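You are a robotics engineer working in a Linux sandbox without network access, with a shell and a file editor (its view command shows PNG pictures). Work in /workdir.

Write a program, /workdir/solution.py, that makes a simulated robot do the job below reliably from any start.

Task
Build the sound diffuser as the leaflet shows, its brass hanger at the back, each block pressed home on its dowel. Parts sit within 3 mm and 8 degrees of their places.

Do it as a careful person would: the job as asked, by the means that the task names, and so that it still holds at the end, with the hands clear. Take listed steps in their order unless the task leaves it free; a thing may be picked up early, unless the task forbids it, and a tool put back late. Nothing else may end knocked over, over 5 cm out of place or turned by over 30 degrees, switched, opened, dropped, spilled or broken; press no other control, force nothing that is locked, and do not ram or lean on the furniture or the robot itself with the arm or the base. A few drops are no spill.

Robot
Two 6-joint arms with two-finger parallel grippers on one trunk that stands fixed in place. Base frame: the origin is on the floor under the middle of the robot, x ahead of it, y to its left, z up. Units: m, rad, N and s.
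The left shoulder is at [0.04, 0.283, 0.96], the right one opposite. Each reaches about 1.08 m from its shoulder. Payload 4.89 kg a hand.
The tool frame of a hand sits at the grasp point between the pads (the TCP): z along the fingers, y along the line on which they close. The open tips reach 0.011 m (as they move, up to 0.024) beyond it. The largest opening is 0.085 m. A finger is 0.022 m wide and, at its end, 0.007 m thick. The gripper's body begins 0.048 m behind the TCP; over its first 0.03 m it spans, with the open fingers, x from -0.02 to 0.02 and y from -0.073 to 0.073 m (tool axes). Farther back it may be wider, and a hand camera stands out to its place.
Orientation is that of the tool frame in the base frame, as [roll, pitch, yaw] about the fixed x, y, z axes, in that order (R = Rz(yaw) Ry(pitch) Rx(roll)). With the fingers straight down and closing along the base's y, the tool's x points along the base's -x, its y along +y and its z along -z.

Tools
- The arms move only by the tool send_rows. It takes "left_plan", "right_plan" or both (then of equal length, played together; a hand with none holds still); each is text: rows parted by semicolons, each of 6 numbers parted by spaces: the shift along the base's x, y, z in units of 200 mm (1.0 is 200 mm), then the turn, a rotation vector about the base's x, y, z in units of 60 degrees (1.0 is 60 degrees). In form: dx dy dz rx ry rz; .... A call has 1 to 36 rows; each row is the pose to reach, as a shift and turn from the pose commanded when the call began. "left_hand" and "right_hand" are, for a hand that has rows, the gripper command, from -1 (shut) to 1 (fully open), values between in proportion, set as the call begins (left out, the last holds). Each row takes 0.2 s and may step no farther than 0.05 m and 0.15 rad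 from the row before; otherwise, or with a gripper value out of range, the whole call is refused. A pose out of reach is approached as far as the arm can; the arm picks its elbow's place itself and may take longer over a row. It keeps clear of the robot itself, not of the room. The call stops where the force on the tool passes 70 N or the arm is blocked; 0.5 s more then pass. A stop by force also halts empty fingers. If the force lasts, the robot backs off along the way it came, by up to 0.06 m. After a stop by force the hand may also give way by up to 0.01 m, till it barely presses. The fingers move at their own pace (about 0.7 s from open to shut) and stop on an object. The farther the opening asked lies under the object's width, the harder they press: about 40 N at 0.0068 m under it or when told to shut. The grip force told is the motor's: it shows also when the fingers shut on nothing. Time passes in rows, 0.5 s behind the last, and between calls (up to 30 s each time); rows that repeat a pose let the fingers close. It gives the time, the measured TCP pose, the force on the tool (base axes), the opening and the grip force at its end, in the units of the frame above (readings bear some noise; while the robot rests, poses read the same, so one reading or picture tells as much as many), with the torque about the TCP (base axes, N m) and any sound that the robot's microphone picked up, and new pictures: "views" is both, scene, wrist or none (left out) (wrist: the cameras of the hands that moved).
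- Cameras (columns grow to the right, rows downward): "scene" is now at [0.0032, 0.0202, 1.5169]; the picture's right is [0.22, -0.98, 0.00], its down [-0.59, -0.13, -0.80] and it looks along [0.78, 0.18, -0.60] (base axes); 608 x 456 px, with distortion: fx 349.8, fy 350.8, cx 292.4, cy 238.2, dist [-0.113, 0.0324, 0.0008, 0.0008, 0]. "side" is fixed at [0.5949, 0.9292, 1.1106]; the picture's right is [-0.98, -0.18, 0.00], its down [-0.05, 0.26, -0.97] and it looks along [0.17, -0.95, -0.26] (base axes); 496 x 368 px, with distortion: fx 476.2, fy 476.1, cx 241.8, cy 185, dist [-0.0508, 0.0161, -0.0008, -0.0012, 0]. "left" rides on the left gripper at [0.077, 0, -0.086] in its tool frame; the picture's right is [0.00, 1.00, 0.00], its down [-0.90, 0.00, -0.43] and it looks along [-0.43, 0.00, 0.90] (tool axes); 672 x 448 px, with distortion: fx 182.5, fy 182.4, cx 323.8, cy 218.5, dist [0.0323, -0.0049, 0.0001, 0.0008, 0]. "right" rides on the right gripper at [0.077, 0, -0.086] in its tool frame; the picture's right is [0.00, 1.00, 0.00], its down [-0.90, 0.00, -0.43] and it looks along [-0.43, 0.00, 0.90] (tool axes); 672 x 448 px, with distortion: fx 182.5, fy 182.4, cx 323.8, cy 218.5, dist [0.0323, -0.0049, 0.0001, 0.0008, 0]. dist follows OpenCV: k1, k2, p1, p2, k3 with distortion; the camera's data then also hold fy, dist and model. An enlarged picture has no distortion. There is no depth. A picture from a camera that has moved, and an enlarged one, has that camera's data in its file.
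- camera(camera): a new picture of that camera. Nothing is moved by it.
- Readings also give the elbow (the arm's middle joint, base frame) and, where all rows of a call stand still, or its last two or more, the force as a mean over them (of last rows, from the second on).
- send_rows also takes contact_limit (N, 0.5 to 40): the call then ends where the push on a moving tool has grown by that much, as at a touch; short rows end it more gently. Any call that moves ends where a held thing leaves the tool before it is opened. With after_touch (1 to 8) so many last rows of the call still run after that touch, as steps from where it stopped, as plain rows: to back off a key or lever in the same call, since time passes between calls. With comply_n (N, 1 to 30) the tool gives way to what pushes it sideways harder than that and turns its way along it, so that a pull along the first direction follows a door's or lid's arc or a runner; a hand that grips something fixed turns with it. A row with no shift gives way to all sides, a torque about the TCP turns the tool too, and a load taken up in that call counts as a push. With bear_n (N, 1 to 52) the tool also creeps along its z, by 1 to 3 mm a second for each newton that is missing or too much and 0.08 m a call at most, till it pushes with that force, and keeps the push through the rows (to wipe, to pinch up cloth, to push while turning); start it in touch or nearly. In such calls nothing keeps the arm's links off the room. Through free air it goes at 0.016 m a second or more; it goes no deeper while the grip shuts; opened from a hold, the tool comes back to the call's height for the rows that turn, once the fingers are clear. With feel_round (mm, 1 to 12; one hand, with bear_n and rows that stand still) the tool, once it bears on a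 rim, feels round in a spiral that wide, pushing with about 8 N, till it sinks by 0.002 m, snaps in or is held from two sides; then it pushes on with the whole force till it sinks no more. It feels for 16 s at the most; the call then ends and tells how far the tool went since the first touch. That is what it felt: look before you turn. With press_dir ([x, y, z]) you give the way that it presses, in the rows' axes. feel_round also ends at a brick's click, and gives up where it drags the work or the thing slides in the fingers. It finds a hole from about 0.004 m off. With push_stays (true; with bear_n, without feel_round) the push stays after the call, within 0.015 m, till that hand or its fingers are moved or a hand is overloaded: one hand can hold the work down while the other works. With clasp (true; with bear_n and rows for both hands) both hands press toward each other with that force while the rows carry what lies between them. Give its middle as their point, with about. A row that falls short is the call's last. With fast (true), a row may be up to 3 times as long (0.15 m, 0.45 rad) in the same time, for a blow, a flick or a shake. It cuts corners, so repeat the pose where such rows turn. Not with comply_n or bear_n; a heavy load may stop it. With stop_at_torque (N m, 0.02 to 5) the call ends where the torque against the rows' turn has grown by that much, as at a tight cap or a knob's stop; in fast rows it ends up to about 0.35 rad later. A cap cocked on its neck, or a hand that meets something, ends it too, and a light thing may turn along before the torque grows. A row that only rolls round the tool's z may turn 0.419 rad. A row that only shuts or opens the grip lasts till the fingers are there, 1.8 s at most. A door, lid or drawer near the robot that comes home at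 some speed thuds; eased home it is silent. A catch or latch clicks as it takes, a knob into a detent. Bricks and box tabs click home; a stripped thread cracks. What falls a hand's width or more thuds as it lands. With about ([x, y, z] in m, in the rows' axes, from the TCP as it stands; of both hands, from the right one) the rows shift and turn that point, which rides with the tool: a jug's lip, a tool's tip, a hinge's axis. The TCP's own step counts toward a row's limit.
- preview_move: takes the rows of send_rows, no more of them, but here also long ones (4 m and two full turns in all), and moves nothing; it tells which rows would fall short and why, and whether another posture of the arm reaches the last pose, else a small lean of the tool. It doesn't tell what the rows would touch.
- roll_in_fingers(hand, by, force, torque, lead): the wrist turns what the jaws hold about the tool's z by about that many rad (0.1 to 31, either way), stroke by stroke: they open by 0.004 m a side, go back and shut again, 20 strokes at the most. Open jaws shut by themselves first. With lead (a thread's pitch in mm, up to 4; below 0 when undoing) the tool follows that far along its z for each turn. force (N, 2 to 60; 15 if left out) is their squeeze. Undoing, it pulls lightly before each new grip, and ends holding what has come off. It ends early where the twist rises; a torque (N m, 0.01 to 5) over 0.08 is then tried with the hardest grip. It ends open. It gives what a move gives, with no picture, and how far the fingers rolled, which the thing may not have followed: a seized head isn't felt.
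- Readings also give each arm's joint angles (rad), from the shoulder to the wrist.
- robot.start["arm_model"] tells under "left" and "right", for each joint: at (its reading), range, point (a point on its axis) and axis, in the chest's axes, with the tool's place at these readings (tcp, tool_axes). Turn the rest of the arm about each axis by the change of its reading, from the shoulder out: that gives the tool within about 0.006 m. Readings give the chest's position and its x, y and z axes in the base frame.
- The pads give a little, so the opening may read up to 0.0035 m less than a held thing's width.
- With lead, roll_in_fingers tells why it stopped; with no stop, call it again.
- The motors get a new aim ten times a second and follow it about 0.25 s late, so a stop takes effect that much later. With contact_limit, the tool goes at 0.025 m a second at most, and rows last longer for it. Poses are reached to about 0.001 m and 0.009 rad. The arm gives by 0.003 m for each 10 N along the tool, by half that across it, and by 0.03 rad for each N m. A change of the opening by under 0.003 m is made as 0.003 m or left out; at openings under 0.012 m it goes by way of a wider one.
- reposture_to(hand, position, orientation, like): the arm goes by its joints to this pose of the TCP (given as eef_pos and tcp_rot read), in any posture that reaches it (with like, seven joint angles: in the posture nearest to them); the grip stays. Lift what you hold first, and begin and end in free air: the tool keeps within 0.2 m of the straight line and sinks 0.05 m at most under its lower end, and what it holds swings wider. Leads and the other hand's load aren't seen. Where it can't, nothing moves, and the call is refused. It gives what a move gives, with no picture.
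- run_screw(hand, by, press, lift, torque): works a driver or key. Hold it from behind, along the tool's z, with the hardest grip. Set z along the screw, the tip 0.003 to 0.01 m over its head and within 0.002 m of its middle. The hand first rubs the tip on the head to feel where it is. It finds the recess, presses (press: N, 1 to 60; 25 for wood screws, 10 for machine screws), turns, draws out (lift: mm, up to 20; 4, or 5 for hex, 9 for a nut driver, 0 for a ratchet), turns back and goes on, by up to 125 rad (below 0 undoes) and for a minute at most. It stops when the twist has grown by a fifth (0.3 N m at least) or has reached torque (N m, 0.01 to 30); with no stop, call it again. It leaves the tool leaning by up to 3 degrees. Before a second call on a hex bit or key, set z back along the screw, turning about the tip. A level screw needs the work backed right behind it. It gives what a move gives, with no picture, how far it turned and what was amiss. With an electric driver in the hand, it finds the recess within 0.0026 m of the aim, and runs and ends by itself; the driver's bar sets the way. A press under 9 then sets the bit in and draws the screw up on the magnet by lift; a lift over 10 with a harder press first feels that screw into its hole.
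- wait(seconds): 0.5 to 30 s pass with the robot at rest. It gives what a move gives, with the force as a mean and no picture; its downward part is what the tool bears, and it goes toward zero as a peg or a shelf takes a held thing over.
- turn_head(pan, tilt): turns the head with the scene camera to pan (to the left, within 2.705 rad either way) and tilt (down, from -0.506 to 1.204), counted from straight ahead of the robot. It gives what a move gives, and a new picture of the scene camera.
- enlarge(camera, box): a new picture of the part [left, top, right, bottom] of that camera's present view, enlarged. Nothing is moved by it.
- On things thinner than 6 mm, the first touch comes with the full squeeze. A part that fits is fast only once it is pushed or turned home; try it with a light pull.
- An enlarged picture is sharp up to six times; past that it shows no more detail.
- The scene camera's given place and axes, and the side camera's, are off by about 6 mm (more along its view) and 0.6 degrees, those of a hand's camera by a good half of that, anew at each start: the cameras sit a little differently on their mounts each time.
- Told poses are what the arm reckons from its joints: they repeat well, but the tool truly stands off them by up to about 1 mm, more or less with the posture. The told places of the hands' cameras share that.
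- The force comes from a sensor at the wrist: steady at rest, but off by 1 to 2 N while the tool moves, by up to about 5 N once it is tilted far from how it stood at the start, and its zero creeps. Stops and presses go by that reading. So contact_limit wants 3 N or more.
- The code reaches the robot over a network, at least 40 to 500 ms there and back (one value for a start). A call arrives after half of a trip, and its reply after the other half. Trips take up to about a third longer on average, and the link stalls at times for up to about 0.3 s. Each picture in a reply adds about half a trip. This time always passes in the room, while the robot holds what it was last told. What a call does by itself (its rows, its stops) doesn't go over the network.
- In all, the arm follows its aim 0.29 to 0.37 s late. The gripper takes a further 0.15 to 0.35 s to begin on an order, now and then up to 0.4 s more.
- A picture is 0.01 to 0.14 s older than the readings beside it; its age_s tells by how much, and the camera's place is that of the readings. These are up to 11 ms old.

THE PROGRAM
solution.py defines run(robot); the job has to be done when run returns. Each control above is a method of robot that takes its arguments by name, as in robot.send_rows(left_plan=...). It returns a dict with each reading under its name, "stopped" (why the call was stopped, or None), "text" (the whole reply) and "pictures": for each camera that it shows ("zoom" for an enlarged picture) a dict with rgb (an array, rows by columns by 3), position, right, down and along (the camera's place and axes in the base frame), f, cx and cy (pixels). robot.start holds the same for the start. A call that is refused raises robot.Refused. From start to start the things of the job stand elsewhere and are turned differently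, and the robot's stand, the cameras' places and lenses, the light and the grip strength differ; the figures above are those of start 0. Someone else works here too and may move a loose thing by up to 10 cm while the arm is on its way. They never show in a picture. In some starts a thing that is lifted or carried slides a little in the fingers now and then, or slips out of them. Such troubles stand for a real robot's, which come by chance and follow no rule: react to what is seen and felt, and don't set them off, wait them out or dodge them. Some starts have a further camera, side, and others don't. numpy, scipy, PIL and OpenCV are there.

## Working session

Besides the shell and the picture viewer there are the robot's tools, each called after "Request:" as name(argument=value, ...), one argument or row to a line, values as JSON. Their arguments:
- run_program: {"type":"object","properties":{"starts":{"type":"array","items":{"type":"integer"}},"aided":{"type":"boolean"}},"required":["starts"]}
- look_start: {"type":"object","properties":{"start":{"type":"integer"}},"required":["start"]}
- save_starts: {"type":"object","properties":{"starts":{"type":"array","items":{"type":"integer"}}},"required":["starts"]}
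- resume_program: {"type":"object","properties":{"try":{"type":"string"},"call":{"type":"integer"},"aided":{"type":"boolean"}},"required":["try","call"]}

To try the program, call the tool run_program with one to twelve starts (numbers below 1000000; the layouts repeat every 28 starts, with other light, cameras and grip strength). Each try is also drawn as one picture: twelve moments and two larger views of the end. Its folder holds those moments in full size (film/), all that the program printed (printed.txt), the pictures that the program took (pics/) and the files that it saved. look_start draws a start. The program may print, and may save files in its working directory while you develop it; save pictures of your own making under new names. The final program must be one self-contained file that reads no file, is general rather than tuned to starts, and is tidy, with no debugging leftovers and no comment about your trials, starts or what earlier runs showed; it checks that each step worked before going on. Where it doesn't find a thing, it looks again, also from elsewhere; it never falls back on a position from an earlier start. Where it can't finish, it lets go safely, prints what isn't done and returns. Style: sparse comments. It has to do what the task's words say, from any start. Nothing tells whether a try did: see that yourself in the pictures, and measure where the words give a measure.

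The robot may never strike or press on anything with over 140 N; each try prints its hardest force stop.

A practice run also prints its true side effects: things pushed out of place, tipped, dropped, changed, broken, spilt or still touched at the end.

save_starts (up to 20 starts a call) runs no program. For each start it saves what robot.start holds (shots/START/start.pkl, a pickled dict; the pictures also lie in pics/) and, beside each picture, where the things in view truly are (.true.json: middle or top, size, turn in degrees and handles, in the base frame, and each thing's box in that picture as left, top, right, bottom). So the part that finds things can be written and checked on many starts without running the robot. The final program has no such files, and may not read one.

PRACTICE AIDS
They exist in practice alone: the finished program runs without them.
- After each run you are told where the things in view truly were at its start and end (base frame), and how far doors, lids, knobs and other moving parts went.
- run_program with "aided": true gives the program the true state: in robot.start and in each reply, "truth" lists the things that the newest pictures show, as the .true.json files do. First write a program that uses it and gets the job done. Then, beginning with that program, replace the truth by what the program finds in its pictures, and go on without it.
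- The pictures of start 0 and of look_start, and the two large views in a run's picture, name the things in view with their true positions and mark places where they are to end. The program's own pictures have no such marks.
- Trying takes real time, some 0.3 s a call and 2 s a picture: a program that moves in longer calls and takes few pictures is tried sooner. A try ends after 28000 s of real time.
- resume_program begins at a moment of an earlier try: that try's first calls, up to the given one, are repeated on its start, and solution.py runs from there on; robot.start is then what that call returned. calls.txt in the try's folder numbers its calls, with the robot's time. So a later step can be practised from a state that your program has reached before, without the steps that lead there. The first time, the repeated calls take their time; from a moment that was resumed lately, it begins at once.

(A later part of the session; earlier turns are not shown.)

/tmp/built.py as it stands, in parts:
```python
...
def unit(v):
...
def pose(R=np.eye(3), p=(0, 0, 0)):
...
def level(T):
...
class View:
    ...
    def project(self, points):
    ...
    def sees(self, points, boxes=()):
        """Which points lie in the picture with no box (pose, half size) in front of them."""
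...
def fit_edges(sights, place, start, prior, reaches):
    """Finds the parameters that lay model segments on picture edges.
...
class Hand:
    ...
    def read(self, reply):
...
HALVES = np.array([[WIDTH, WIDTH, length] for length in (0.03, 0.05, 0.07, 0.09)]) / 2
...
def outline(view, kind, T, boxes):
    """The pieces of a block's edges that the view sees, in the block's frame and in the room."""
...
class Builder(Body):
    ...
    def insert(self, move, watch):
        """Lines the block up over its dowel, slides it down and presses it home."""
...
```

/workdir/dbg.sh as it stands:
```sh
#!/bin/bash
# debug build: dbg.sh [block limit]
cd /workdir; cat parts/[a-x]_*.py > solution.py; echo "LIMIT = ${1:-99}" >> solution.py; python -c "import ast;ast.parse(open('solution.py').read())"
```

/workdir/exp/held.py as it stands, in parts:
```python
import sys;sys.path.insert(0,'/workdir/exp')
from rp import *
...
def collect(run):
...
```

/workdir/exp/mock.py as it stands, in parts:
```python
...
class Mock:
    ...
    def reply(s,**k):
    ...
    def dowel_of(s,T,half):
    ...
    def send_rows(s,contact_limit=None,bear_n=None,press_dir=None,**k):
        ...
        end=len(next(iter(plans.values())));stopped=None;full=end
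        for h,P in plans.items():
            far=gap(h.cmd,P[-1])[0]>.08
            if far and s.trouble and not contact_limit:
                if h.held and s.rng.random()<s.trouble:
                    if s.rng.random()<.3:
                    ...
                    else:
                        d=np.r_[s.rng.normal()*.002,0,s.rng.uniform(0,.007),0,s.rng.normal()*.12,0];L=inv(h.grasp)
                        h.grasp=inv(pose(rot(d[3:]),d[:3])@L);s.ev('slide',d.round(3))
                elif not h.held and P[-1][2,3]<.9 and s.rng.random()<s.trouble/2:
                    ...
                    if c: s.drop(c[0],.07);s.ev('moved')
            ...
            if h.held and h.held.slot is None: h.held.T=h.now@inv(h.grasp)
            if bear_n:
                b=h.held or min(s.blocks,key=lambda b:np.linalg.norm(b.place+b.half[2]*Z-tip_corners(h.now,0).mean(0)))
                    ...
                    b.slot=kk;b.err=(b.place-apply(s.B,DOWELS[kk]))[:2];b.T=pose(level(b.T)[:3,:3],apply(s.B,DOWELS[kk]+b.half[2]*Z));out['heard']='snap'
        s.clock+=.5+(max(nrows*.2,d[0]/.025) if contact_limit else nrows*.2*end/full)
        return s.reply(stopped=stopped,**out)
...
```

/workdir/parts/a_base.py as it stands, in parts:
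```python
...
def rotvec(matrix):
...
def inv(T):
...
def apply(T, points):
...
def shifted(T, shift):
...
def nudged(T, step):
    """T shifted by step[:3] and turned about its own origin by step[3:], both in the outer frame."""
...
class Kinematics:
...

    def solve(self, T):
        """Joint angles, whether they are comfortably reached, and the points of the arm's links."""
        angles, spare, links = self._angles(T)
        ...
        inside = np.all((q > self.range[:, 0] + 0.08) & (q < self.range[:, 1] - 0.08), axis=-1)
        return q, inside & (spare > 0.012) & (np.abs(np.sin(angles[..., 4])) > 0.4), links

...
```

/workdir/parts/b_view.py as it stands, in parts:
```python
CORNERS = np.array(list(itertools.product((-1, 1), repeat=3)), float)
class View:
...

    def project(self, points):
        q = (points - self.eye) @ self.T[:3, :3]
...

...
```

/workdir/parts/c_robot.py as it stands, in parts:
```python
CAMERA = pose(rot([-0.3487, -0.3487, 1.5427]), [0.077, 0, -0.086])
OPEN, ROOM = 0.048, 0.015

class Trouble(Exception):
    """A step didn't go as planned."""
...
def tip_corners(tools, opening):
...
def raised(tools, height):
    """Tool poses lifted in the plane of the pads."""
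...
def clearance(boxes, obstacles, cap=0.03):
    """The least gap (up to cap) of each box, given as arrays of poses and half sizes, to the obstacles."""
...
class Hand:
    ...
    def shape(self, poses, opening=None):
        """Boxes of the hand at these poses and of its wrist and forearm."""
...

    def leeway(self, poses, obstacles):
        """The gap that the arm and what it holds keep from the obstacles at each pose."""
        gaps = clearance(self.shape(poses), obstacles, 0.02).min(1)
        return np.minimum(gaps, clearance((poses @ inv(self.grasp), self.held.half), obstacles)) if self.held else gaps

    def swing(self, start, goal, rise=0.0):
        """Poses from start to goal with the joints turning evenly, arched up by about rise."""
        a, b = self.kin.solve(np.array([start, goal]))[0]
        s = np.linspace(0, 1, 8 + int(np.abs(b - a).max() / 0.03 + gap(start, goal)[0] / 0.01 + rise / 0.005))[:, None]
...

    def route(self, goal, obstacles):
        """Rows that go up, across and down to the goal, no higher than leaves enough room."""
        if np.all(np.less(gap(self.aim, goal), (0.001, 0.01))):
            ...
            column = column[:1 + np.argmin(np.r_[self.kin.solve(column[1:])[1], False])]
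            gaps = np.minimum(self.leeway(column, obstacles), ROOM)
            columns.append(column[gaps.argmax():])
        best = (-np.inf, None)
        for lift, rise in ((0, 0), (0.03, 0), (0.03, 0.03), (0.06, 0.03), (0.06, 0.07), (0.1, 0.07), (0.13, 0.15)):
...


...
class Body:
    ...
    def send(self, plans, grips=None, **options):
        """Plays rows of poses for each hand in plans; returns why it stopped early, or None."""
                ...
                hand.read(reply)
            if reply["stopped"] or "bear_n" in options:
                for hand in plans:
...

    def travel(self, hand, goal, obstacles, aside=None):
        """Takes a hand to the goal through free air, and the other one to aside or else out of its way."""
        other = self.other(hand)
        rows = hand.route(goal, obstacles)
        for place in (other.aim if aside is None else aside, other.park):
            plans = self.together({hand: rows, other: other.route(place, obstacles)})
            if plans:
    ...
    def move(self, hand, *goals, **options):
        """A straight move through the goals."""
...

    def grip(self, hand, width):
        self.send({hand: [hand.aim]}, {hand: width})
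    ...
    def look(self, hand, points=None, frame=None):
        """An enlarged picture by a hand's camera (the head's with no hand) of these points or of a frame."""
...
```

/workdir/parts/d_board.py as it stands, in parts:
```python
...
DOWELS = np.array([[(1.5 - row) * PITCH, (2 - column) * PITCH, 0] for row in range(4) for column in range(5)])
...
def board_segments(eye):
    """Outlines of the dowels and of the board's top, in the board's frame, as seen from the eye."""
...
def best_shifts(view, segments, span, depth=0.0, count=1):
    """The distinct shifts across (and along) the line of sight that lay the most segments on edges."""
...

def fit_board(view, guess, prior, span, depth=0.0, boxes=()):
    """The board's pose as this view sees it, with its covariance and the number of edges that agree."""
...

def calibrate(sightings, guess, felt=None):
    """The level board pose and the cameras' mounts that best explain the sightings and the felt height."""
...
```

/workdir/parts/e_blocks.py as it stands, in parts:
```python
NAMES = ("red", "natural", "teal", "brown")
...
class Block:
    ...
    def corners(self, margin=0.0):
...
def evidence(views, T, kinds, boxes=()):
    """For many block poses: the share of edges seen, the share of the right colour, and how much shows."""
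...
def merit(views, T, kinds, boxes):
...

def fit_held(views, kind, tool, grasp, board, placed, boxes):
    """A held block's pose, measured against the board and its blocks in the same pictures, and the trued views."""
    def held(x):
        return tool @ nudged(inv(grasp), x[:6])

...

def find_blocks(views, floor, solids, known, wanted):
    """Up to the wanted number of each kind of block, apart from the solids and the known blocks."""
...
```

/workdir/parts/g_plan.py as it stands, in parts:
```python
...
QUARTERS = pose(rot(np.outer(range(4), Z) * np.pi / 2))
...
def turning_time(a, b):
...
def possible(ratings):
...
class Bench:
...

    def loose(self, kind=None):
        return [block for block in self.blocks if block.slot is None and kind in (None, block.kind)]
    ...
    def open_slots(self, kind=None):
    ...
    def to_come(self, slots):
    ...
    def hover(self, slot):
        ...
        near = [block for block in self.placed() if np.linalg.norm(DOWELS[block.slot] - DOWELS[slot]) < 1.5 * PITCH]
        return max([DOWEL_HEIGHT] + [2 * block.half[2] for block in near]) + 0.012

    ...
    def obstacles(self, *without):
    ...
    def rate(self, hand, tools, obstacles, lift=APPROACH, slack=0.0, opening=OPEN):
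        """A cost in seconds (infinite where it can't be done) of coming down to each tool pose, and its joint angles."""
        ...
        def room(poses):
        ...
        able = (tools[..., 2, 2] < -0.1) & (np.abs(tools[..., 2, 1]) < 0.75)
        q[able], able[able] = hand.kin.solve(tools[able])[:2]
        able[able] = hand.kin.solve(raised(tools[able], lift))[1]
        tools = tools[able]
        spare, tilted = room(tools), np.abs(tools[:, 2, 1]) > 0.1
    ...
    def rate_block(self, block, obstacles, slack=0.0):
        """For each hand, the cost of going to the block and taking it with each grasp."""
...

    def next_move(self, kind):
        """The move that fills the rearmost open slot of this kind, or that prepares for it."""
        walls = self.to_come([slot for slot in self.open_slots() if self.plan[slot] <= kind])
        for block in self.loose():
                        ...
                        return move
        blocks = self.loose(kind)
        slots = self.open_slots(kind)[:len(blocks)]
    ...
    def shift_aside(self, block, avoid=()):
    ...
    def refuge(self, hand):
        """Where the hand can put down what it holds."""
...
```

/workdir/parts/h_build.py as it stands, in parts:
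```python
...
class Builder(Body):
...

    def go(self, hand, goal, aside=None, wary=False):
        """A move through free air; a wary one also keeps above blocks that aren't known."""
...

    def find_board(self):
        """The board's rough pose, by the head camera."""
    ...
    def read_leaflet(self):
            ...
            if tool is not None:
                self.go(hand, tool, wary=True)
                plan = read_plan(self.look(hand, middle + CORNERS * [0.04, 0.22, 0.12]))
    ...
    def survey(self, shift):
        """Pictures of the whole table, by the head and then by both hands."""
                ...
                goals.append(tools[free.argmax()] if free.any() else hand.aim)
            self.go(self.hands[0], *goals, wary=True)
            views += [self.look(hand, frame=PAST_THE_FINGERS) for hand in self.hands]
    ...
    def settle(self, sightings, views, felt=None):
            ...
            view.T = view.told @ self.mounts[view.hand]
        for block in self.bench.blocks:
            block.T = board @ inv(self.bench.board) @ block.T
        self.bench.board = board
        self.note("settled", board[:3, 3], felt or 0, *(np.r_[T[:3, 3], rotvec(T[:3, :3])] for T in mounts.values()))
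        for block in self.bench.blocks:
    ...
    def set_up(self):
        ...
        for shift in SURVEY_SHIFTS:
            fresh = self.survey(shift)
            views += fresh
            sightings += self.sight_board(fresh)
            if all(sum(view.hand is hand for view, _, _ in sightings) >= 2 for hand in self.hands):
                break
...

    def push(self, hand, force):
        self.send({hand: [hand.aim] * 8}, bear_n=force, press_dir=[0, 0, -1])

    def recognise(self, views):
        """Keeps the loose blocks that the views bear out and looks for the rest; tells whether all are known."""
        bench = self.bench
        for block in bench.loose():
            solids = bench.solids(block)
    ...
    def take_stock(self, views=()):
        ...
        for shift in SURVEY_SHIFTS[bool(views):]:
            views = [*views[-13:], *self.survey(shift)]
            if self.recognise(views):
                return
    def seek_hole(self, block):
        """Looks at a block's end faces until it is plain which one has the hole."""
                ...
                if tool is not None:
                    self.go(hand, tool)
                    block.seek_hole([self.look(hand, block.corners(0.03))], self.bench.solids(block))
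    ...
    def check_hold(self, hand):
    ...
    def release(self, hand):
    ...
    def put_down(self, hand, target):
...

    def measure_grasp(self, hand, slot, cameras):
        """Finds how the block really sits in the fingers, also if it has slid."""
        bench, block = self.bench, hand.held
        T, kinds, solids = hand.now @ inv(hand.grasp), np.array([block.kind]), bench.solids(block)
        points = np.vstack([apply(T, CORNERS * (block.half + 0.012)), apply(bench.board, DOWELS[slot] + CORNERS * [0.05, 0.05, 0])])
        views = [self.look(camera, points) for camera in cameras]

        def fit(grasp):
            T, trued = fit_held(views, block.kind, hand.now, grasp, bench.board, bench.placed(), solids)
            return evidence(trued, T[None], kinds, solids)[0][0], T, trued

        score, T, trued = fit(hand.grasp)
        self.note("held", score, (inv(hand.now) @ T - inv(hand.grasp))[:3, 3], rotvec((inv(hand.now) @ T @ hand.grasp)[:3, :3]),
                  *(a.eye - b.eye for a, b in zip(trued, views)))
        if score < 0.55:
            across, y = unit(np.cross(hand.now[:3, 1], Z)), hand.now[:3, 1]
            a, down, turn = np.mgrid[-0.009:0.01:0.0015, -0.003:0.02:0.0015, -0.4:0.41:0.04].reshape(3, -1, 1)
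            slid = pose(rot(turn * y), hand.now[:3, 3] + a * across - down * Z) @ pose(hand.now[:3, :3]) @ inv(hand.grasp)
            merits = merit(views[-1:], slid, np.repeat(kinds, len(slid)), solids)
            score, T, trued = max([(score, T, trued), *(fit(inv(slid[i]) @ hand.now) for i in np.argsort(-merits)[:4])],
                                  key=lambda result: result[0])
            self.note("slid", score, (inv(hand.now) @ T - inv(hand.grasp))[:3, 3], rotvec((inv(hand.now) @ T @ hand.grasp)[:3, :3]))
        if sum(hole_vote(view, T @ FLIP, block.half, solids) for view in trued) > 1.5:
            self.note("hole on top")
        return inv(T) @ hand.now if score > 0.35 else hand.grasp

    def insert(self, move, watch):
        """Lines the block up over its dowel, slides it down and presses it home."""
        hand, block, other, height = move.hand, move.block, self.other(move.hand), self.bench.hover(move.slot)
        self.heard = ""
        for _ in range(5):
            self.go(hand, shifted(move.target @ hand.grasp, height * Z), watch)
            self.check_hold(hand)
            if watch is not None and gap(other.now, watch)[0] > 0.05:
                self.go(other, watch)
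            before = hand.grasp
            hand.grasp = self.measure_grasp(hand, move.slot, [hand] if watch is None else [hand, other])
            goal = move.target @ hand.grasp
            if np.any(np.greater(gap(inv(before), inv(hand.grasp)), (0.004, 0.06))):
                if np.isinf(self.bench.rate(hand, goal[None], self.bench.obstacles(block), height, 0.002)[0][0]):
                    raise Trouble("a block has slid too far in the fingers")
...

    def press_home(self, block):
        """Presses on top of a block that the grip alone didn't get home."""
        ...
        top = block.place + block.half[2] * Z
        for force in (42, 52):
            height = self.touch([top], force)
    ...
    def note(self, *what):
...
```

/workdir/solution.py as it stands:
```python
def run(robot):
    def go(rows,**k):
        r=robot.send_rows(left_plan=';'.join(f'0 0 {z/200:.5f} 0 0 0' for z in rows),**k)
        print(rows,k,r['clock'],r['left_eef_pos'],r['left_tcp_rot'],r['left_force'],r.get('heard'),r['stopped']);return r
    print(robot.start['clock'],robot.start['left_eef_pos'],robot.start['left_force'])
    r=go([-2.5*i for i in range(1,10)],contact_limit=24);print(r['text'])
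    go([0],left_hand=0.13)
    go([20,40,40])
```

```bash
cd /workdir && python - <<'E'
def sub(path,*pairs):
    s=open(path).read()
    for a,b in zip(pairs[::2],pairs[1::2]):
        assert s.count(a)==1,(path,s.count(a),a)
        s=s.replace(a,b)
    open(path,'w').write(s)
open('exp/sub.py','w').write('''def sub(path,*pairs):
    s=open('/workdir/parts/'+path).read()
    for a,b in zip(pairs[::2],pairs[1::2]):
        assert s.count(a)==1,(path,s.count(a),a)
        s=s.replace(a,b)
    open('/workdir/parts/'+path,'w').write(s)
def between(path,start,end,new):
    s=open('/workdir/parts/'+path).read()
    assert s.count(start)==1,(s.count(start),start)
    i=s.index(start);j=s.index(end,i+1) if end else len(s)
    open('/workdir/parts/'+path,'w').write(s[:i]+new+s[j:])
''')
E
cd exp && python - <<'E'
from sub import *
sub('a_base.py','''    def solve(self, T):
        """Joint angles, whether they are comfortably reached, and the points of the arm's links."""''','''    def solve(self, T, reserve=0.012):
        """Joint angles, whether they are reached with some reserve, and the points of the arm's links."""''',
'(spare > 0.012)','(spare > reserve)')
between('d_board.py','def fit_board(','def calibrate(','''def board_marks(view, board, placed=(), boxes=()):
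    """The edges of the board, its dowels and its blocks that the view sees, in the board's frame."""
    screens = [*boxes, *(block.box for block in placed)]
    dowels = apply(board, board_segments(apply(inv(board), view.eye)))
    blocks = [outline(view, block.kind, block.T, screens)[2] for block in placed]
    return apply(inv(board), np.concatenate([dowels[view.sees(dowels.mean(1), screens)], *blocks]))


def fit_board(view, guess, prior, span, depth=0.0, marks=None):
    """The board's pose as this view sees it, with its covariance and the number of edges that agree."""
    def visible(T):
        local = board_marks(view, T) if marks is None else marks[view.sees(apply(T, marks.mean(1)))]
        return view, local, apply(T, local)

    def fit(T):
        x, covariance, share = fit_edges(lambda x: [visible(nudged(T, x))],
                                         lambda x, v, p: v.project(apply(nudged(T, x), p)),
                                         np.zeros(6), prior, (0.003, 0.002, 0.0015, 0.001, 0.001))
        return nudged(T, x), covariance, share * len(visible(T)[1])

    if len(visible(guess)[1]) < 20:
        return guess, np.diag(np.square(prior)), 0
    return max((fit(shifted(guess, shift)) for shift in best_shifts(view, visible(guess)[2], span, depth, 6)),
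               key=lambda result: result[2])


''')
E
cd .. && cat > exp/t.py <<'E'
import sys;sys.path.insert(0,'/workdir/exp')
from held import *
from ld import *
for s in (0,5,13,18):
    out,g=collect(f'009_start{s}')
    for views,kind,tool,grasp,board,placed,boxes,(T,trued) in out:
        o=[];t=time.time()
        at=apply(inv(board),T[:3,3])*[1,1,0]
        for v in views:
            marks=board_marks(v,board,placed,boxes+[(tool@inv(grasp),HALVES[kind]+.002)])
            B,c,n=fit_board(v,board,np.repeat([.002,.004],3),.008,0,marks)
            o.append(f"{((apply(B,at)-apply(board,at))*1e3).round(1)} {(rotvec(B[:3,:3]@board[:3,:3].T)*1e3).round(0)} {n:.0f}/{len(marks)}")
        print(s,*o,round(time.time()-t,2))
E
OMP_NUM_THREADS=1 python exp/t.py
```

```text
0 [ 0.6  0.9 -0.5] [5. 9. 3.] 49/51 [-0.4 -2.3 -0.5] [-0. -7.  1.] 53/60 0.14
0 [ 1.2 -0.2 -0.1] [-7. -2.  1.] 44/44 [ 0.2  1.4 -0.1] [8. 4. 5.] 66/76 0.13
0 [ 1.5 -0.   0.3] [-1.  6.  1.] 99/107 [ 0.5  1.5 -0.6] [1. 4. 4.] 146/158 0.17
5 [ 0.  -1.1 -0.1] [-1.  6. -1.] 44/50 [ 0.  -0.4 -1.4] [ 4. -4.  2.] 66/82 0.1
5 [-0.1 -1.3 -0.5] [ 3.  3. -0.] 43/50 [-0.1 -0.2 -1.5] [ 4. -4.  1.] 69/83 0.09
5 [ 0.2 -1.1 -0.3] [-3.  5. -1.] 44/51 [ 0.2 -0.4 -1.5] [ 3. -4.  1.] 69/81 0.11
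5 [ 0.3  0.8 -0.4] [0. 3. 0.] 47/53 [ 0.2 -1.3 -0.2] [ 7. -1.  3.] 69/79 0.12
5 [ 0.9 -2.1 -0.6] [ 7. -3.  0.] 82/90 [ 0.2 -0.2 -0.5] [-5.  2. -4.] 83/96 0.13
5 [ 0.8 -2.1 -0.6] [ 6. -3. -0.] 74/86 [ 0.2 -0.3 -0.6] [-5.  2. -4.] 84/96 0.13
13 [-0.5 -1.1 -1.4] [-1.  8. -3.] 49/54 [-1.7 -3.   0. ] [ 0. -4. -0.] 41/47 0.12
13 [-2.9  2.  -0.8] [-5.  3. -3.] 51/57 [-3.   0.1 -0.1] [-7. -4. -1.] 86/105 0.14
13 [-3.6  2.1 -1.2] [-4.  3. -1.] 96/113 [-4.3  0.2  0.3] [-0. -4. -1.] 135/153 0.16
13 [-3.5  2.1 -1.2] [-3.  5. -3.] 96/113 [-4.2  0.3  0.2] [ 0. -4. -0.] 133/150 0.16
13 [-3.6  2.  -1.2] [-3.  6. -3.] 98/113 [-4.2  0.3  0. ] [ 2. -4. -1.] 133/151 0.17
13 [-3.6  2.  -1.6] [-2.  5. -2.] 97/113 [-4.1  0.4 -0. ] [ 1. -3. -1.] 133/151 0.17
13 [-3.3  2.1 -1. ] [-4.  3. -3.] 96/114 [-4.1  0.5 -0. ] [ 1. -3. -1.] 134/152 0.14
13 [-3.5  2.2 -1. ] [-3.  4. -3.] 95/112 [-3.9  0.2 -0.2] [-6. -3. -2.] 151/177 0.17
18 [ 1.  -0.6 -0.1] [ 0. 10.  1.] 47/52 [ 0.6 -2.6 -1.2] [ 2. -2.  0.] 75/88 0.12
18 [ 1.9 -0.3  0.6] [-2.  5. -3.] 62/64 [ 0.  -0.4  0.2] [-0.  6.  5.] 94/102 0.13
18 [ 1.3 -0.3  0. ] [3. 5. 4.] 102/108 [ 0.7 -1.8  0.1] [-2.  7. -6.] 119/137 0.15
```

```bash
cd /workdir/exp && grep -n "def board_marks" ../parts/d_board.py && python - <<'E'
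from sub import *
sub('b_view.py','''    def project(self, points):''','''    def moved(self, motion):
        view = copy.copy(self)
        view.T, view.hidden = motion @ self.T, [(motion @ T, half) for T, half in self.hidden]
        return view

    def project(self, points):''')
between('e_blocks.py','def fit_held(','def find_blocks(','''def fit_held(views, marks, kind, guess, boxes):
    """A held block's pose, measured against the marks in the same pictures, and the views trued by them."""
    def held(x):
        return nudged(guess, x[:6])

    def truing(x, view):
        return nudged(view.T, x[6 + 6 * views.index(view):][:6]) @ inv(view.T)

    def place(x, view, points):
        world = np.where(points[..., 3:] > 0, apply(held(x), points[..., :3]), points[..., :3])
        return apply(inv(truing(x, view)), world)

    def sights(x):
        for view, fixed in zip(views, marks):
            own = outline(view, kind, held(x), boxes)[1]
            points = np.concatenate([np.insert(own, 3, 1, axis=-1), np.insert(fixed, 3, 0, axis=-1)])
            yield view, points, place(x, view, points)

    prior = np.r_[0.003, 0.003, 0.003, 0.04, 0.04, 0.04, np.tile(np.repeat([0.0008, 0.002], 3), len(views))]
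    x = fit_edges(sights, lambda x, view, points: view.project(place(x, view, points)),
                  np.zeros(len(prior)), prior, (0.004, 0.003, 0.002, 0.0012, 0.001))[0]
    return held(x), [view.moved(truing(x, view)) for view in views]


''')
sub('e_blocks.py','def fit_held(views, marks, kind, guess, boxes):','def fit_held(views, marks, kind, tool, grasp, boxes):',
'return nudged(guess, x[:6])','return tool @ nudged(inv(grasp), x[:6])',
'np.r_[0.003, 0.003, 0.003, 0.04, 0.04, 0.04,','np.r_[0.004, 0.0015, 0.004, 0.008, 0.08, 0.008,')

between('c_robot.py','    def leeway(','    def swing(','''    def leeway(self, poses, obstacles):
        """The gap that the arm and what it holds keep from the obstacles at each pose."""
        gaps = clearance(self.shape(poses), obstacles, 0.02).min(1)
        for sag in (0, SLIDE) if self.held else ():
            gaps = np.minimum(gaps, clearance((shifted(poses @ inv(self.grasp), -sag * Z), self.held.half), obstacles))
        return gaps

''')
sub('c_robot.py','OPEN, ROOM = 0.048, 0.015','OPEN, ROOM, SLIDE = 0.048, 0.015, 0.008',
'''    def route(self, goal, obstacles):
        """Rows that go up, across and down to the goal, no higher than leaves enough room."""''',
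'''    def route(self, goal, obstacles, cruise):
        """Rows that go up, across and down to the goal with enough room; an empty hand keeps above cruise."""''',
'''            gaps = np.minimum(self.leeway(column, obstacles), ROOM)
            columns.append(column[gaps.argmax():])
''','''            T, half = self.shape(column)
            low = (T[..., 2, 3] - dot(np.abs(T[..., 2, :3]), half)).min(1) < cruise
            column = column[0 if self.held else low[:-1].sum():]
            columns.append(column[np.minimum(self.leeway(column, obstacles), ROOM).argmax():])
''',
'def travel(self, hand, goal, obstacles, aside=None):','def travel(self, hand, goal, obstacles, cruise, aside=None):',
'rows = hand.route(goal, obstacles)','rows = hand.route(goal, obstacles, cruise)',
'other.route(place, obstacles)','other.route(place, obstacles, cruise)',
'''            if reply["stopped"] or "bear_n" in options:''','''            if reply["stopped"]:''',
'''    def grip(self, hand, width):''','''    def push(self, hand, force):
        """Presses straight down with about that force and eases off again."""
        rows = [shifted(hand.aim, -depth * Z) for depth in np.linspace(0, force * GIVE, 10)[1:]]
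        if not self.send({hand: rows}, contact_limit=force):
            self.move(hand, hand.now)

    def grip(self, hand, width):''',
'OPEN, ROOM, SLIDE = 0.048, 0.015, 0.008','OPEN, ROOM, SLIDE = 0.048, 0.015, 0.008\nGIVE = 0.0009  # m that the arm yields for each newton, at most')

sub('g_plan.py','''    def loose(self, kind=None):''','''    def carry(self, board):
        """Takes on a new pose of the board, and of the tray and the blocks along with it."""
        motion, self.board = board @ inv(self.board), board
        for block in self.blocks:
            block.T = motion @ block.T
        if self.tray:
            self.tray = motion @ self.tray[0], self.tray[1]

    def loose(self, kind=None):''',
'for block in near]) + 0.012','for block in near]) + 0.011 + SLIDE',
'''        q[able], able[able] = hand.kin.solve(tools[able])[:2]
        able[able] = hand.kin.solve(raised(tools[able], lift))[1]
''','''        reserve = 0.004 if slack else 0.014
        q[able], able[able] = hand.kin.solve(tools[able], reserve)[:2]
        able[able] = hand.kin.solve(raised(tools[able], lift), reserve)[1]
''')

between('h_build.py','    def go(self','    def find_board(','''    def go(self, hand, goal, aside=None):
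        self.travel(hand, goal, self.bench.obstacles(hand.held), self.bench.board[2, 3] + 0.09, aside)

    def park(self):
        left, right = self.hands
        self.go(left, left.park, right.park)

''')
sub('h_build.py','self.go(hand, tool, wary=True)','self.go(hand, tool)','self.go(self.hands[0], *goals, wary=True)','self.go(self.hands[0], *goals)',
'''        for block in self.bench.blocks:
            block.T = board @ inv(self.bench.board) @ block.T
        self.bench.board = board
''','''        self.bench.carry(board)
''','''    def push(self, hand, force):
        self.send({hand: [hand.aim] * 8}, bear_n=force, press_dir=[0, 0, -1])

''','''    def follow_board(self, views, span, screens=()):
        """Takes on a shift of the board if the views show one; gives the views trued to it, and their marks."""
        bench, seen = self.bench, {}
        marks = [board_marks(view, bench.board, bench.placed(), screens) for view in views]
        for view, local in zip(views, marks):
            T, _, count = fit_board(view, bench.board, np.repeat([span / 4, span / 2], 3), span, marks=local)
            self.note("follow", T[:3, 3] - bench.board[:3, 3], count, len(local))
            if count > 15 + 0.4 * len(local):
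                seen[view] = T
        if seen:
            mean = level(np.mean(list(seen.values()), axis=0))
            mean[2, 3] = bench.board[2, 3]
            if gap(mean, bench.board)[0] > 0.003:
                self.note("board moved", mean[:3, 3])
                bench.carry(mean)
        return ([view.moved(bench.board @ inv(seen.get(view, bench.board))) for view in views],
                [apply(bench.board, local) for local in marks])

''',
'''            views = [*views[-13:], *self.survey(shift)]
''','''            fresh = self.survey(shift)
            self.follow_board(fresh, 0.025, [block.box for block in self.bench.loose()])
            views = [*views[-len(fresh):], *fresh]
''')
between('h_build.py','    def measure_grasp(','    def press_home(','''    def measure_grasp(self, hand, slot, cameras):
        """Finds how the block really sits in the fingers, also if it has slid or is upside down."""
        bench, block = self.bench, hand.held
        T, kinds = hand.now @ inv(hand.grasp), np.array([block.kind])
        points = np.vstack([apply(T, CORNERS * (block.half + 0.012)), apply(bench.board, DOWELS[slot] + CORNERS * [0.05, 0.05, 0])])
        views = [self.look(camera, points) for camera in cameras]
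        own = views[0].T
        views, marks = self.follow_board(views, 0.008, bench.solids(block) + [(shifted(T, -0.003 * Z), block.half + 0.004)])
        tool, solids = shifted(hand.now, apply(views[0].T @ inv(own), T[:3, 3]) - T[:3, 3]), bench.solids(block)

        def fit(grasp):
            T, trued = fit_held(views, marks, block.kind, tool, grasp, solids)
            return evidence(trued, T[None], kinds, solids)[0][0], T, trued

        score, T, trued = fit(hand.grasp)
        self.note("held", score, (inv(hand.now) @ T - inv(hand.grasp))[:3, 3], rotvec((inv(hand.now) @ T @ hand.grasp)[:3, :3]))
        if score < 0.65:
            across, y = unit(np.cross(tool[:3, 1], Z)), tool[:3, 1]
            a, down, turn = np.mgrid[-0.009:0.01:0.0015, -0.003:0.02:0.0015, -0.4:0.41:0.04].reshape(3, -1, 1)
            slid = pose(rot(turn * y), tool[:3, 3] + a * across - down * Z) @ pose(tool[:3, :3]) @ inv(hand.grasp)
            merits = merit(views, slid, np.repeat(kinds, len(slid)), solids)
            score, T, trued = max([(score, T, trued), *(fit(inv(slid[i]) @ tool) for i in np.argsort(-merits)[:4])],
                                  key=lambda result: result[0])
            self.note("slid", score, (inv(hand.now) @ T - inv(hand.grasp))[:3, 3], rotvec((inv(hand.now) @ T @ hand.grasp)[:3, :3]))
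        if score > 0.35:
            seen = copy.copy(block)
            seen.T = T
            seen.seek_hole(trued, solids)
            hand.grasp, block.T, block.certainty = inv(seen.T) @ hand.now, block.T @ inv(T) @ seen.T, seen.certainty

    def insert(self, move, watch):
        """Lines the block up over its dowel, slides it down and presses it home."""
        hand, block, other, bench = move.hand, move.block, self.other(move.hand), self.bench
        height, seat, self.heard = bench.hover(move.slot), inv(bench.board) @ move.target, ""
        for _ in range(4):
            hover = shifted(bench.board @ seat @ hand.grasp, height * Z)
            self.go(hand, hover, watch)
            self.check_hold(hand)
            if watch is not None and gap(other.now, watch)[0] > 0.05:
                self.go(other, watch)
            self.measure_grasp(hand, move.slot, [hand] if watch is None else [hand, other])
            goal = bench.board @ seat @ hand.grasp
            if np.any(np.greater(gap(hover, shifted(goal, height * Z)), (0.005, 0.06))):
                seats = seat @ QUARTERS
                cost, q = bench.rate(hand, bench.board @ seats @ hand.grasp, bench.obstacles(block), height, 0.002)
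                if np.isinf(cost).all():
                    return self.put_down(hand, bench.refuge(hand))
                if np.isinf(cost[0]):
                    seat, watch = seats[np.argmin(cost + turning_time(q, q[0]))], None
                continue
            self.move(hand, shifted(goal, height * Z), goal, contact_limit=12)
            if "snap" not in self.heard:
                self.check_hold(hand)
            if "snap" in self.heard or hand.now[2, 3] - goal[2, 3] < 0.005:
                break
        else:
            block.certainty, block.inspected = 0.0, False
            raise Trouble(f"a {NAMES[block.kind]} block wouldn't go onto its dowel")
        if "snap" not in self.heard:
            self.push(hand, 25)
        block.T, block.slot = bench.board @ seat, move.slot
        self.release(hand)
        if "snap" not in self.heard:
            self.press_home(block)

''')
sub('h_build.py','for force in (42, 52):','for force in (33, 40):')
E
python - <<'E'
s=open('/workdir/exp/mock.py').read()
a=s.index("            if bear_n:");b=s.index("        s.clock+=.5+(max(")
s=s[:a]+"""            if contact_limit and contact_limit>15:
                b=h.held or min(s.blocks,key=lambda b:np.linalg.norm(b.place+b.half[2]*Z-tip_corners(h.now,0).mean(0)))
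                kk=s.dowel_of(b.T,b.half)
                if stopped and kk is not None and b.slot is None and min(contact_limit*1.2,33 if h.held else 99)>=s.snap and apply(inv(s.B),b.corners())[:,2].min()<.004:
                    b.slot=kk;b.err=(b.place-apply(s.B,DOWELS[kk]))[:2];b.T=pose(level(b.T)[:3,:3],apply(s.B,DOWELS[kk]+b.half[2]*Z));out['heard']='snap'
"""+s[b:]
s=s.replace("d=np.r_[s.rng.normal()*.002,0,s.rng.uniform(0,.007),0,s.rng.normal()*.12,0];L=inv(h.grasp)","d=np.r_[0,0,0,0,s.rng.normal()*.07,0];d[:3]=-.008*h.now[2,:3]*[1,0,1];L=inv(h.grasp)")
s=s.replace("h.grasp=inv(pose(rot(d[3:]),d[:3])@L)","h.grasp=inv(nudged(L,d))")
open('/workdir/exp/mock.py','w').write(s)
E
cd /workdir; export OMP_NUM_THREADS=1; (python exp/mock.py 5 -v 2 -t 0.1 > /tmp/m5.txt 2>&1 &); python exp/mock.py 13 -v 1; tail -1 /tmp/m5.txt
```

```text
61:def board_marks(view, board, placed=(), boxes=()):
  55 red     left  slot 4 cost   5.8 | lean  30 head   85 cam und -> lean  30 head    0 cam und
  78 red     left  slot 5 cost   4.6 | lean   8 head   45 cam und -> lean   7 head    0 cam und
 100 red     left  slot 8 cost   5.4 | lean  16 head   79 cam und -> lean  15 head    0 cam und
 121 red     left  slot 11 cost   3.2 | lean   1 head  -83 cam und -> lean nan head    0 cam und
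 140 red     left  slot 17 cost   3.0 | lean   1 head  116 cam top -> lean nan head    0 cam und
 160 natural left  slot 1 cost   2.7 | lean  23 head    1 cam und -> lean  22 head    0 cam und
 180 natural left  slot 7 cost   4.6 | lean  15 head   -4 cam und -> lean  15 head    0 cam und
 206 natural right slot 13 cost   7.8 | lean  46 head   33 cam und -> lean  45 head    0 cam top
 231 natural left  slot 15 cost   6.6 | lean  45 head -102 cam top -> lean  45 head    0 cam und
 260 natural left  slot 19 cost   6.2 | lean  45 head   -7 cam und -> lean  45 head    0 cam top
 284 brown   left  slot None cost  10.3 | lean  30 head   -5 cam top -> lean  30 head   90 cam top
 300 teal    left  slot 2 cost  10.4 | lean  45 head   -4 cam top -> lean  45 head    0 cam und
 326 teal    left  slot None cost   9.5 | lean  15 head   48 cam und -> lean  15 head   90 cam und
 342 teal    left  slot 6 cost   6.7 | lean  45 head  -90 cam top -> lean  45 head    0 cam und
 366 teal    right slot 9 cost   8.4 | lean  21 head  168 cam top -> lean  67 head    0 cam und
 389 teal    left  slot 10 cost  11.0 | lean  23 head  -40 cam top -> lean  67 head    0 cam und
 417 teal    left  slot 18 cost   9.5 | lean  54 head  -23 cam und -> lean  37 head    0 cam top
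 447 brown   left  slot 0 cost   5.2 | lean  22 head  -88 cam und -> lean  22 head    0 cam und
 471 brown   left  slot 3 cost   6.5 | lean  45 head  -90 cam top -> lean  45 head    0 cam und
 496 brown   left  slot 12 cost   2.0 | lean  23 head   -3 cam und -> lean  22 head    0 cam und
 517 brown   left  slot 14 cost   7.2 | lean  37 head    9 cam und -> lean  52 head    0 cam top
 543 brown   left  slot 16 cost  13.0 | lean  39 head  -60 cam top -> lean  52 head    0 cam und
Done: all blocks are pressed home.
RESULT 13 placed 20 clock 582 cpu 22 pics 78 calls 247 maxerr 0.0002 {}/workdir/exp/mock.py:186: RuntimeWarning: invalid value encountered in arccos
  return f"lean {np.degrees(np.arccos(-T[2,2])):3.0f} head {np.degrees(np.arctan2(T[1,2],T[0,2])):4.0f} cam {'top' if T[2,0]>0 else 'und'}"
```

```bash
cd /workdir; sed -i 's/np.arccos(-T\[2,2\])/np.arccos(np.clip(-T[2,2],-1,1))/' exp/mock.py parts/x_exp.py; sleep 45; grep -v "follow\|pick" /tmp/m5.txt | cut -c1-170 | tail -80
```

```text
   [mock 65] slip out
a move was stopped (left the tool); looking again
     99 known [1 0 0 0] [5 5 5 5]
  99 red     right slot 4 cost   5.5 | lean   8 head    7 cam und -> lean   8 head    0 cam und
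   [mock 114] slide [ 0.001  0.     0.008  0.    -0.004  0.   ]
    119 held 0.3292 [ 0.0013 -0.0003  0.0024] [-0.0025 -0.0186  0.0041]
    119 slid 0.8226 [ 0.0019 -0.0002  0.0077] [-0.0006 -0.0238  0.0059]
    122 held 0.8215 [-0.0001  0.0002 -0.0002] [ 0.0006  0.0066 -0.0004]
 128 red     left  slot 5 cost   4.7 | lean  18 head   28 cam und -> lean   8 head    0 cam und
    143 held 0.8333 [ 0.0002 -0.0006 -0.0007] [-0.0014 -0.005   0.0019]
 149 red     right slot 8 cost   4.4 | lean   7 head   -8 cam und -> lean   8 head    0 cam und
   [mock 159] graze right -0.0019
    163 held 0.6532 [ 0.0004 -0.0002 -0.001 ] [-0.0009  0.0082 -0.0027]
   [mock 165] graze right -0.003
    166 held 0.6482 [-0.     -0.0001  0.0001] [ 0.0004 -0.0005 -0.0002]
    166 slid 0.6483 [-0.     -0.0001  0.0001] [ 0.0004 -0.0005 -0.0002]
    171 held 0.6642 [ 0. -0.  0.] [-0.0009  0.0008 -0.0008]
    174 held 0.6714 [-0.  0. -0.] [ 0.001  -0.0009  0.0011]
a red block wouldn't go onto its dowel; looking again
    213 known [0 0 0 0] [5 5 5 5]
 213 red     right slot 8 cost   4.3 | lean   7 head  -45 cam und -> lean   8 head    0 cam und
   [mock 216] moved
a red block is no longer where it was; looking again
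    250 known [1 0 0 0] [5 5 5 5]
 250 red     right slot None cost  39.6 | lean  15 head   67 cam top -> lean  15 head -180 cam top
 270 red     right slot 8 cost   9.7 | lean  52 head    0 cam und -> lean  38 head    0 cam top
    287 held 0.7498 [ 0.     -0.0003 -0.0003] [-0.0036 -0.0033 -0.0024]
 294 red     left  slot 11 cost   4.5 | lean   7 head   27 cam und -> lean   8 head    0 cam und
    309 held 0.7835 [ 0.0001  0.0002 -0.0007] [ 0.0005 -0.0001  0.0034]
 316 red     right slot None cost   7.1 | lean   0 head   21 cam und -> lean   0 head    0 cam und
 330 red     right slot 17 cost   5.5 | lean  52 head   90 cam und -> lean  38 head    0 cam top
    346 held 0.7414 [ 0.0004  0.0001 -0.0008] [-0.0005  0.0032  0.0013]
 353 natural right slot 1 cost   6.0 | lean  45 head  -59 cam top -> lean  45 head    0 cam und
    369 held 0.7517 [ 0.0003  0.0005 -0.0008] [ 0.0009 -0.0053  0.0005]
 376 natural right slot 7 cost   7.2 | lean  19 head  149 cam top -> lean  60 head    0 cam und
    391 held 0.7671 [ 0.0006  0.0003 -0.0009] [ 0.0015 -0.0019  0.001 ]
 399 natural right slot 13 cost   7.3 | lean  52 head  -22 cam und -> lean  38 head    0 cam top
    416 held 0.7543 [ 0.0002 -0.0001 -0.0007] [ 0.0058 -0.0049  0.0085]
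 424 natural left  slot 15 cost   2.9 | lean   1 head  -11 cam top -> lean   0 head    0 cam und
    438 held 0.8605 [ 0.0007 -0.     -0.0006] [-0.0005  0.0023  0.0034]
 445 natural right slot 19 cost   8.3 | lean  37 head  -17 cam top -> lean  52 head    0 cam und
    462 held 0.7926 [ 0.0005 -0.0002 -0.0006] [0.0042 0.003  0.0022]
 470 teal    left  slot 2 cost   8.4 | lean  45 head -132 cam und -> lean  52 head    0 cam top
the fingers met something on their way down; looking again
    508 known [0 0 0 0] [5 5 5 5]
 508 teal    left  slot 2 cost   9.4 | lean  45 head -132 cam top -> lean  52 head    0 cam und
    526 held 0.8362 [ 0.0005  0.0004 -0.0005] [ 0.0036 -0.0018  0.004 ]
 534 teal    right slot 6 cost   5.9 | lean  15 head  -88 cam und -> lean  15 head    0 cam und
    549 held 0.7937 [ 0.0002 -0.0007 -0.0008] [ 0.0044 -0.0023  0.0022]
 558 teal    right slot 9 cost   3.0 | lean  23 head    1 cam und -> lean  23 head    0 cam und
    570 held 0.7337 [ 0.0004 -0.0003 -0.0008] [ 0.0019 -0.0022 -0.0003]
 578 teal    left  slot 10 cost   3.6 | lean  30 head   -1 cam und -> lean  30 head    0 cam und
    593 held 0.7835 [ 0.0005 -0.     -0.0006] [0.0001 0.001  0.0013]
 602 teal    right slot None cost  10.0 | lean   8 head  -22 cam und -> lean   8 head  -90 cam und
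 619 teal    right slot 18 cost   6.4 | lean  23 head   90 cam top -> lean  68 head    0 cam und
   [mock 627] slide [-0.003  0.     0.007  0.    -0.003  0.   ]
    634 held 0.3895 [-0.0016  0.0004  0.0037] [ 0.0012 -0.007  -0.0008]
    634 slid 0.7428 [-0.0024 -0.0001  0.0065] [ 0.0029 -0.0066  0.0016]
    637 held 0.7315 [-0.0001  0.0001  0.    ] [-0.0003 -0.0002 -0.0003]
 645 brown   left  slot 0 cost   3.1 | lean  23 head    3 cam und -> lean  23 head    0 cam und
    656 held 0.8508 [ 0.0004 -0.0002 -0.0006] [-0.0038  0.0012 -0.0021]
 665 brown   right slot 3 cost   4.8 | lean  23 head    0 cam und -> lean  23 head    0 cam und
   [mock 674] slide [ 0.003 -0.     0.007  0.    -0.115  0.   ]
    677 held 0.3669 [ 0.0014 -0.0002  0.0001] [-0.0171 -0.0347  0.0084]
    677 slid 0.7648 [ 0.0034 -0.0001  0.0066] [ 0.0016 -0.1196  0.0023]
   [mock 678] slip out
a move was stopped (left the tool); looking again
    711 known [0 0 0 1] [5 5 5 5]
 711 brown   right slot 3 cost  10.1 | lean  37 head  -28 cam und -> lean  52 head   90 cam top
    730 held 0.8061 [ 0.0004  0.0001 -0.0015] [-0.0021 -0.0032 -0.0023]
 739 brown   left  slot 12 cost   4.0 | lean  23 head   87 cam und -> lean  23 head    0 cam und
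    752 held 0.7798 [ 0.0005 -0.0002 -0.0006] [0.0005 0.0018 0.0038]
 760 brown   left  slot 14 cost   4.3 | lean  30 head    3 cam und -> lean  30 head    0 cam und
    774 held 0.7721 [ 0.0005 -0.     -0.0006] [ 0.0005  0.0013 -0.003 ]
 782 brown   right slot None cost  10.6 | lean   0 head   63 cam und -> lean   0 head  -90 cam und
 799 brown   right slot 16 cost   4.5 | lean  45 head   90 cam top -> lean  45 head    0 cam und
    814 held 0.5161 [ 0.0003 -0.0001  0.0007] [-0.001  -0.0316  0.0021]
    814 slid 0.5164 [ 0.0003 -0.0001  0.0007] [-0.001  -0.0316  0.0021]
Done: all blocks are pressed home.
RESULT 5 placed 20 clock 828 cpu 44 pics 164 calls 403 maxerr 0.0005 {'slip out': 2, 'slide': 3, 'graze': 2, 'moved': 1}
```

```bash
cd /workdir/exp && python - <<'E'
from sub import *
between('g_plan.py','        walls = self.to_come([slot for slot in self.open_slots() if self.plan[slot] <= kind])','        blocks = self.loose(kind)','''        for block in sorted(self.loose(), key=lambda block: -block.place[2]):
            move = self.shift_aside(block) if self.in_the_way(block, kind) else None
            if move:
                return move
''')
sub('g_plan.py','''    def next_move(self, kind):''','''    def in_the_way(self, block, kind):
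        """Whether a block has landed on the board, or would be walled in by the blocks to come."""
        if clearance((block.T[None], block.half), [box(-BOARD_HALF * [1, 1, 0] + 0.005, BOARD_HALF - 0.005 + Z, self.board)])[0] < 0:
            return True
        walls = self.to_come([slot for slot in self.open_slots() if self.plan[slot] <= kind])
        return (block.T[2, 2] < 0.9 and clearance((block.T[None], block.half), walls, 0.1)[0] < 0.06
                and not possible(self.rate_block(block, self.obstacles(*self.loose()) + walls)))

    def next_move(self, kind):''')
E
cd /workdir; export OMP_NUM_THREADS=1; python exp/plan.py 2>&1 | tail -12; ./dbg.sh; (nice -n 19 python exp/mock.py 0 4 8 18 22 25 100 101 102 103 104 105 -v 1 > /tmp/ma.txt 2>&1; nice -n 19 python exp/mock.py 0 4 5 8 13 18 22 25 100 101 102 103 -v 2 -t 0.1 > /tmp/mb.txt 2>&1 ) > /dev/null 2>&1 &
```

```text
[528, 512, 452, 448] 0.396981612
0 [0.8892 0.0501] ('ok', 0, 6.280234245999999)
4 [0.9397 0.0997] ('ok', 4, 6.403353579999995)
5 [ 0.89   -0.0496] ('ok', 1, 7.421486551999999)
8 [0.9394 0.149 ] ('ok', 4, 6.464973425999997)
13 [0.9393 0.1502] ('ok', 3, 5.781159698)
18 [ 0.9385 -0.0493] ('ok', 5, 8.83080246099999)
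22 [0.9393 0.0002] ('ok', 5, 6.942133398000003)
25 [0.89   0.1497] ('ok', 2, 6.615273316999989)
```

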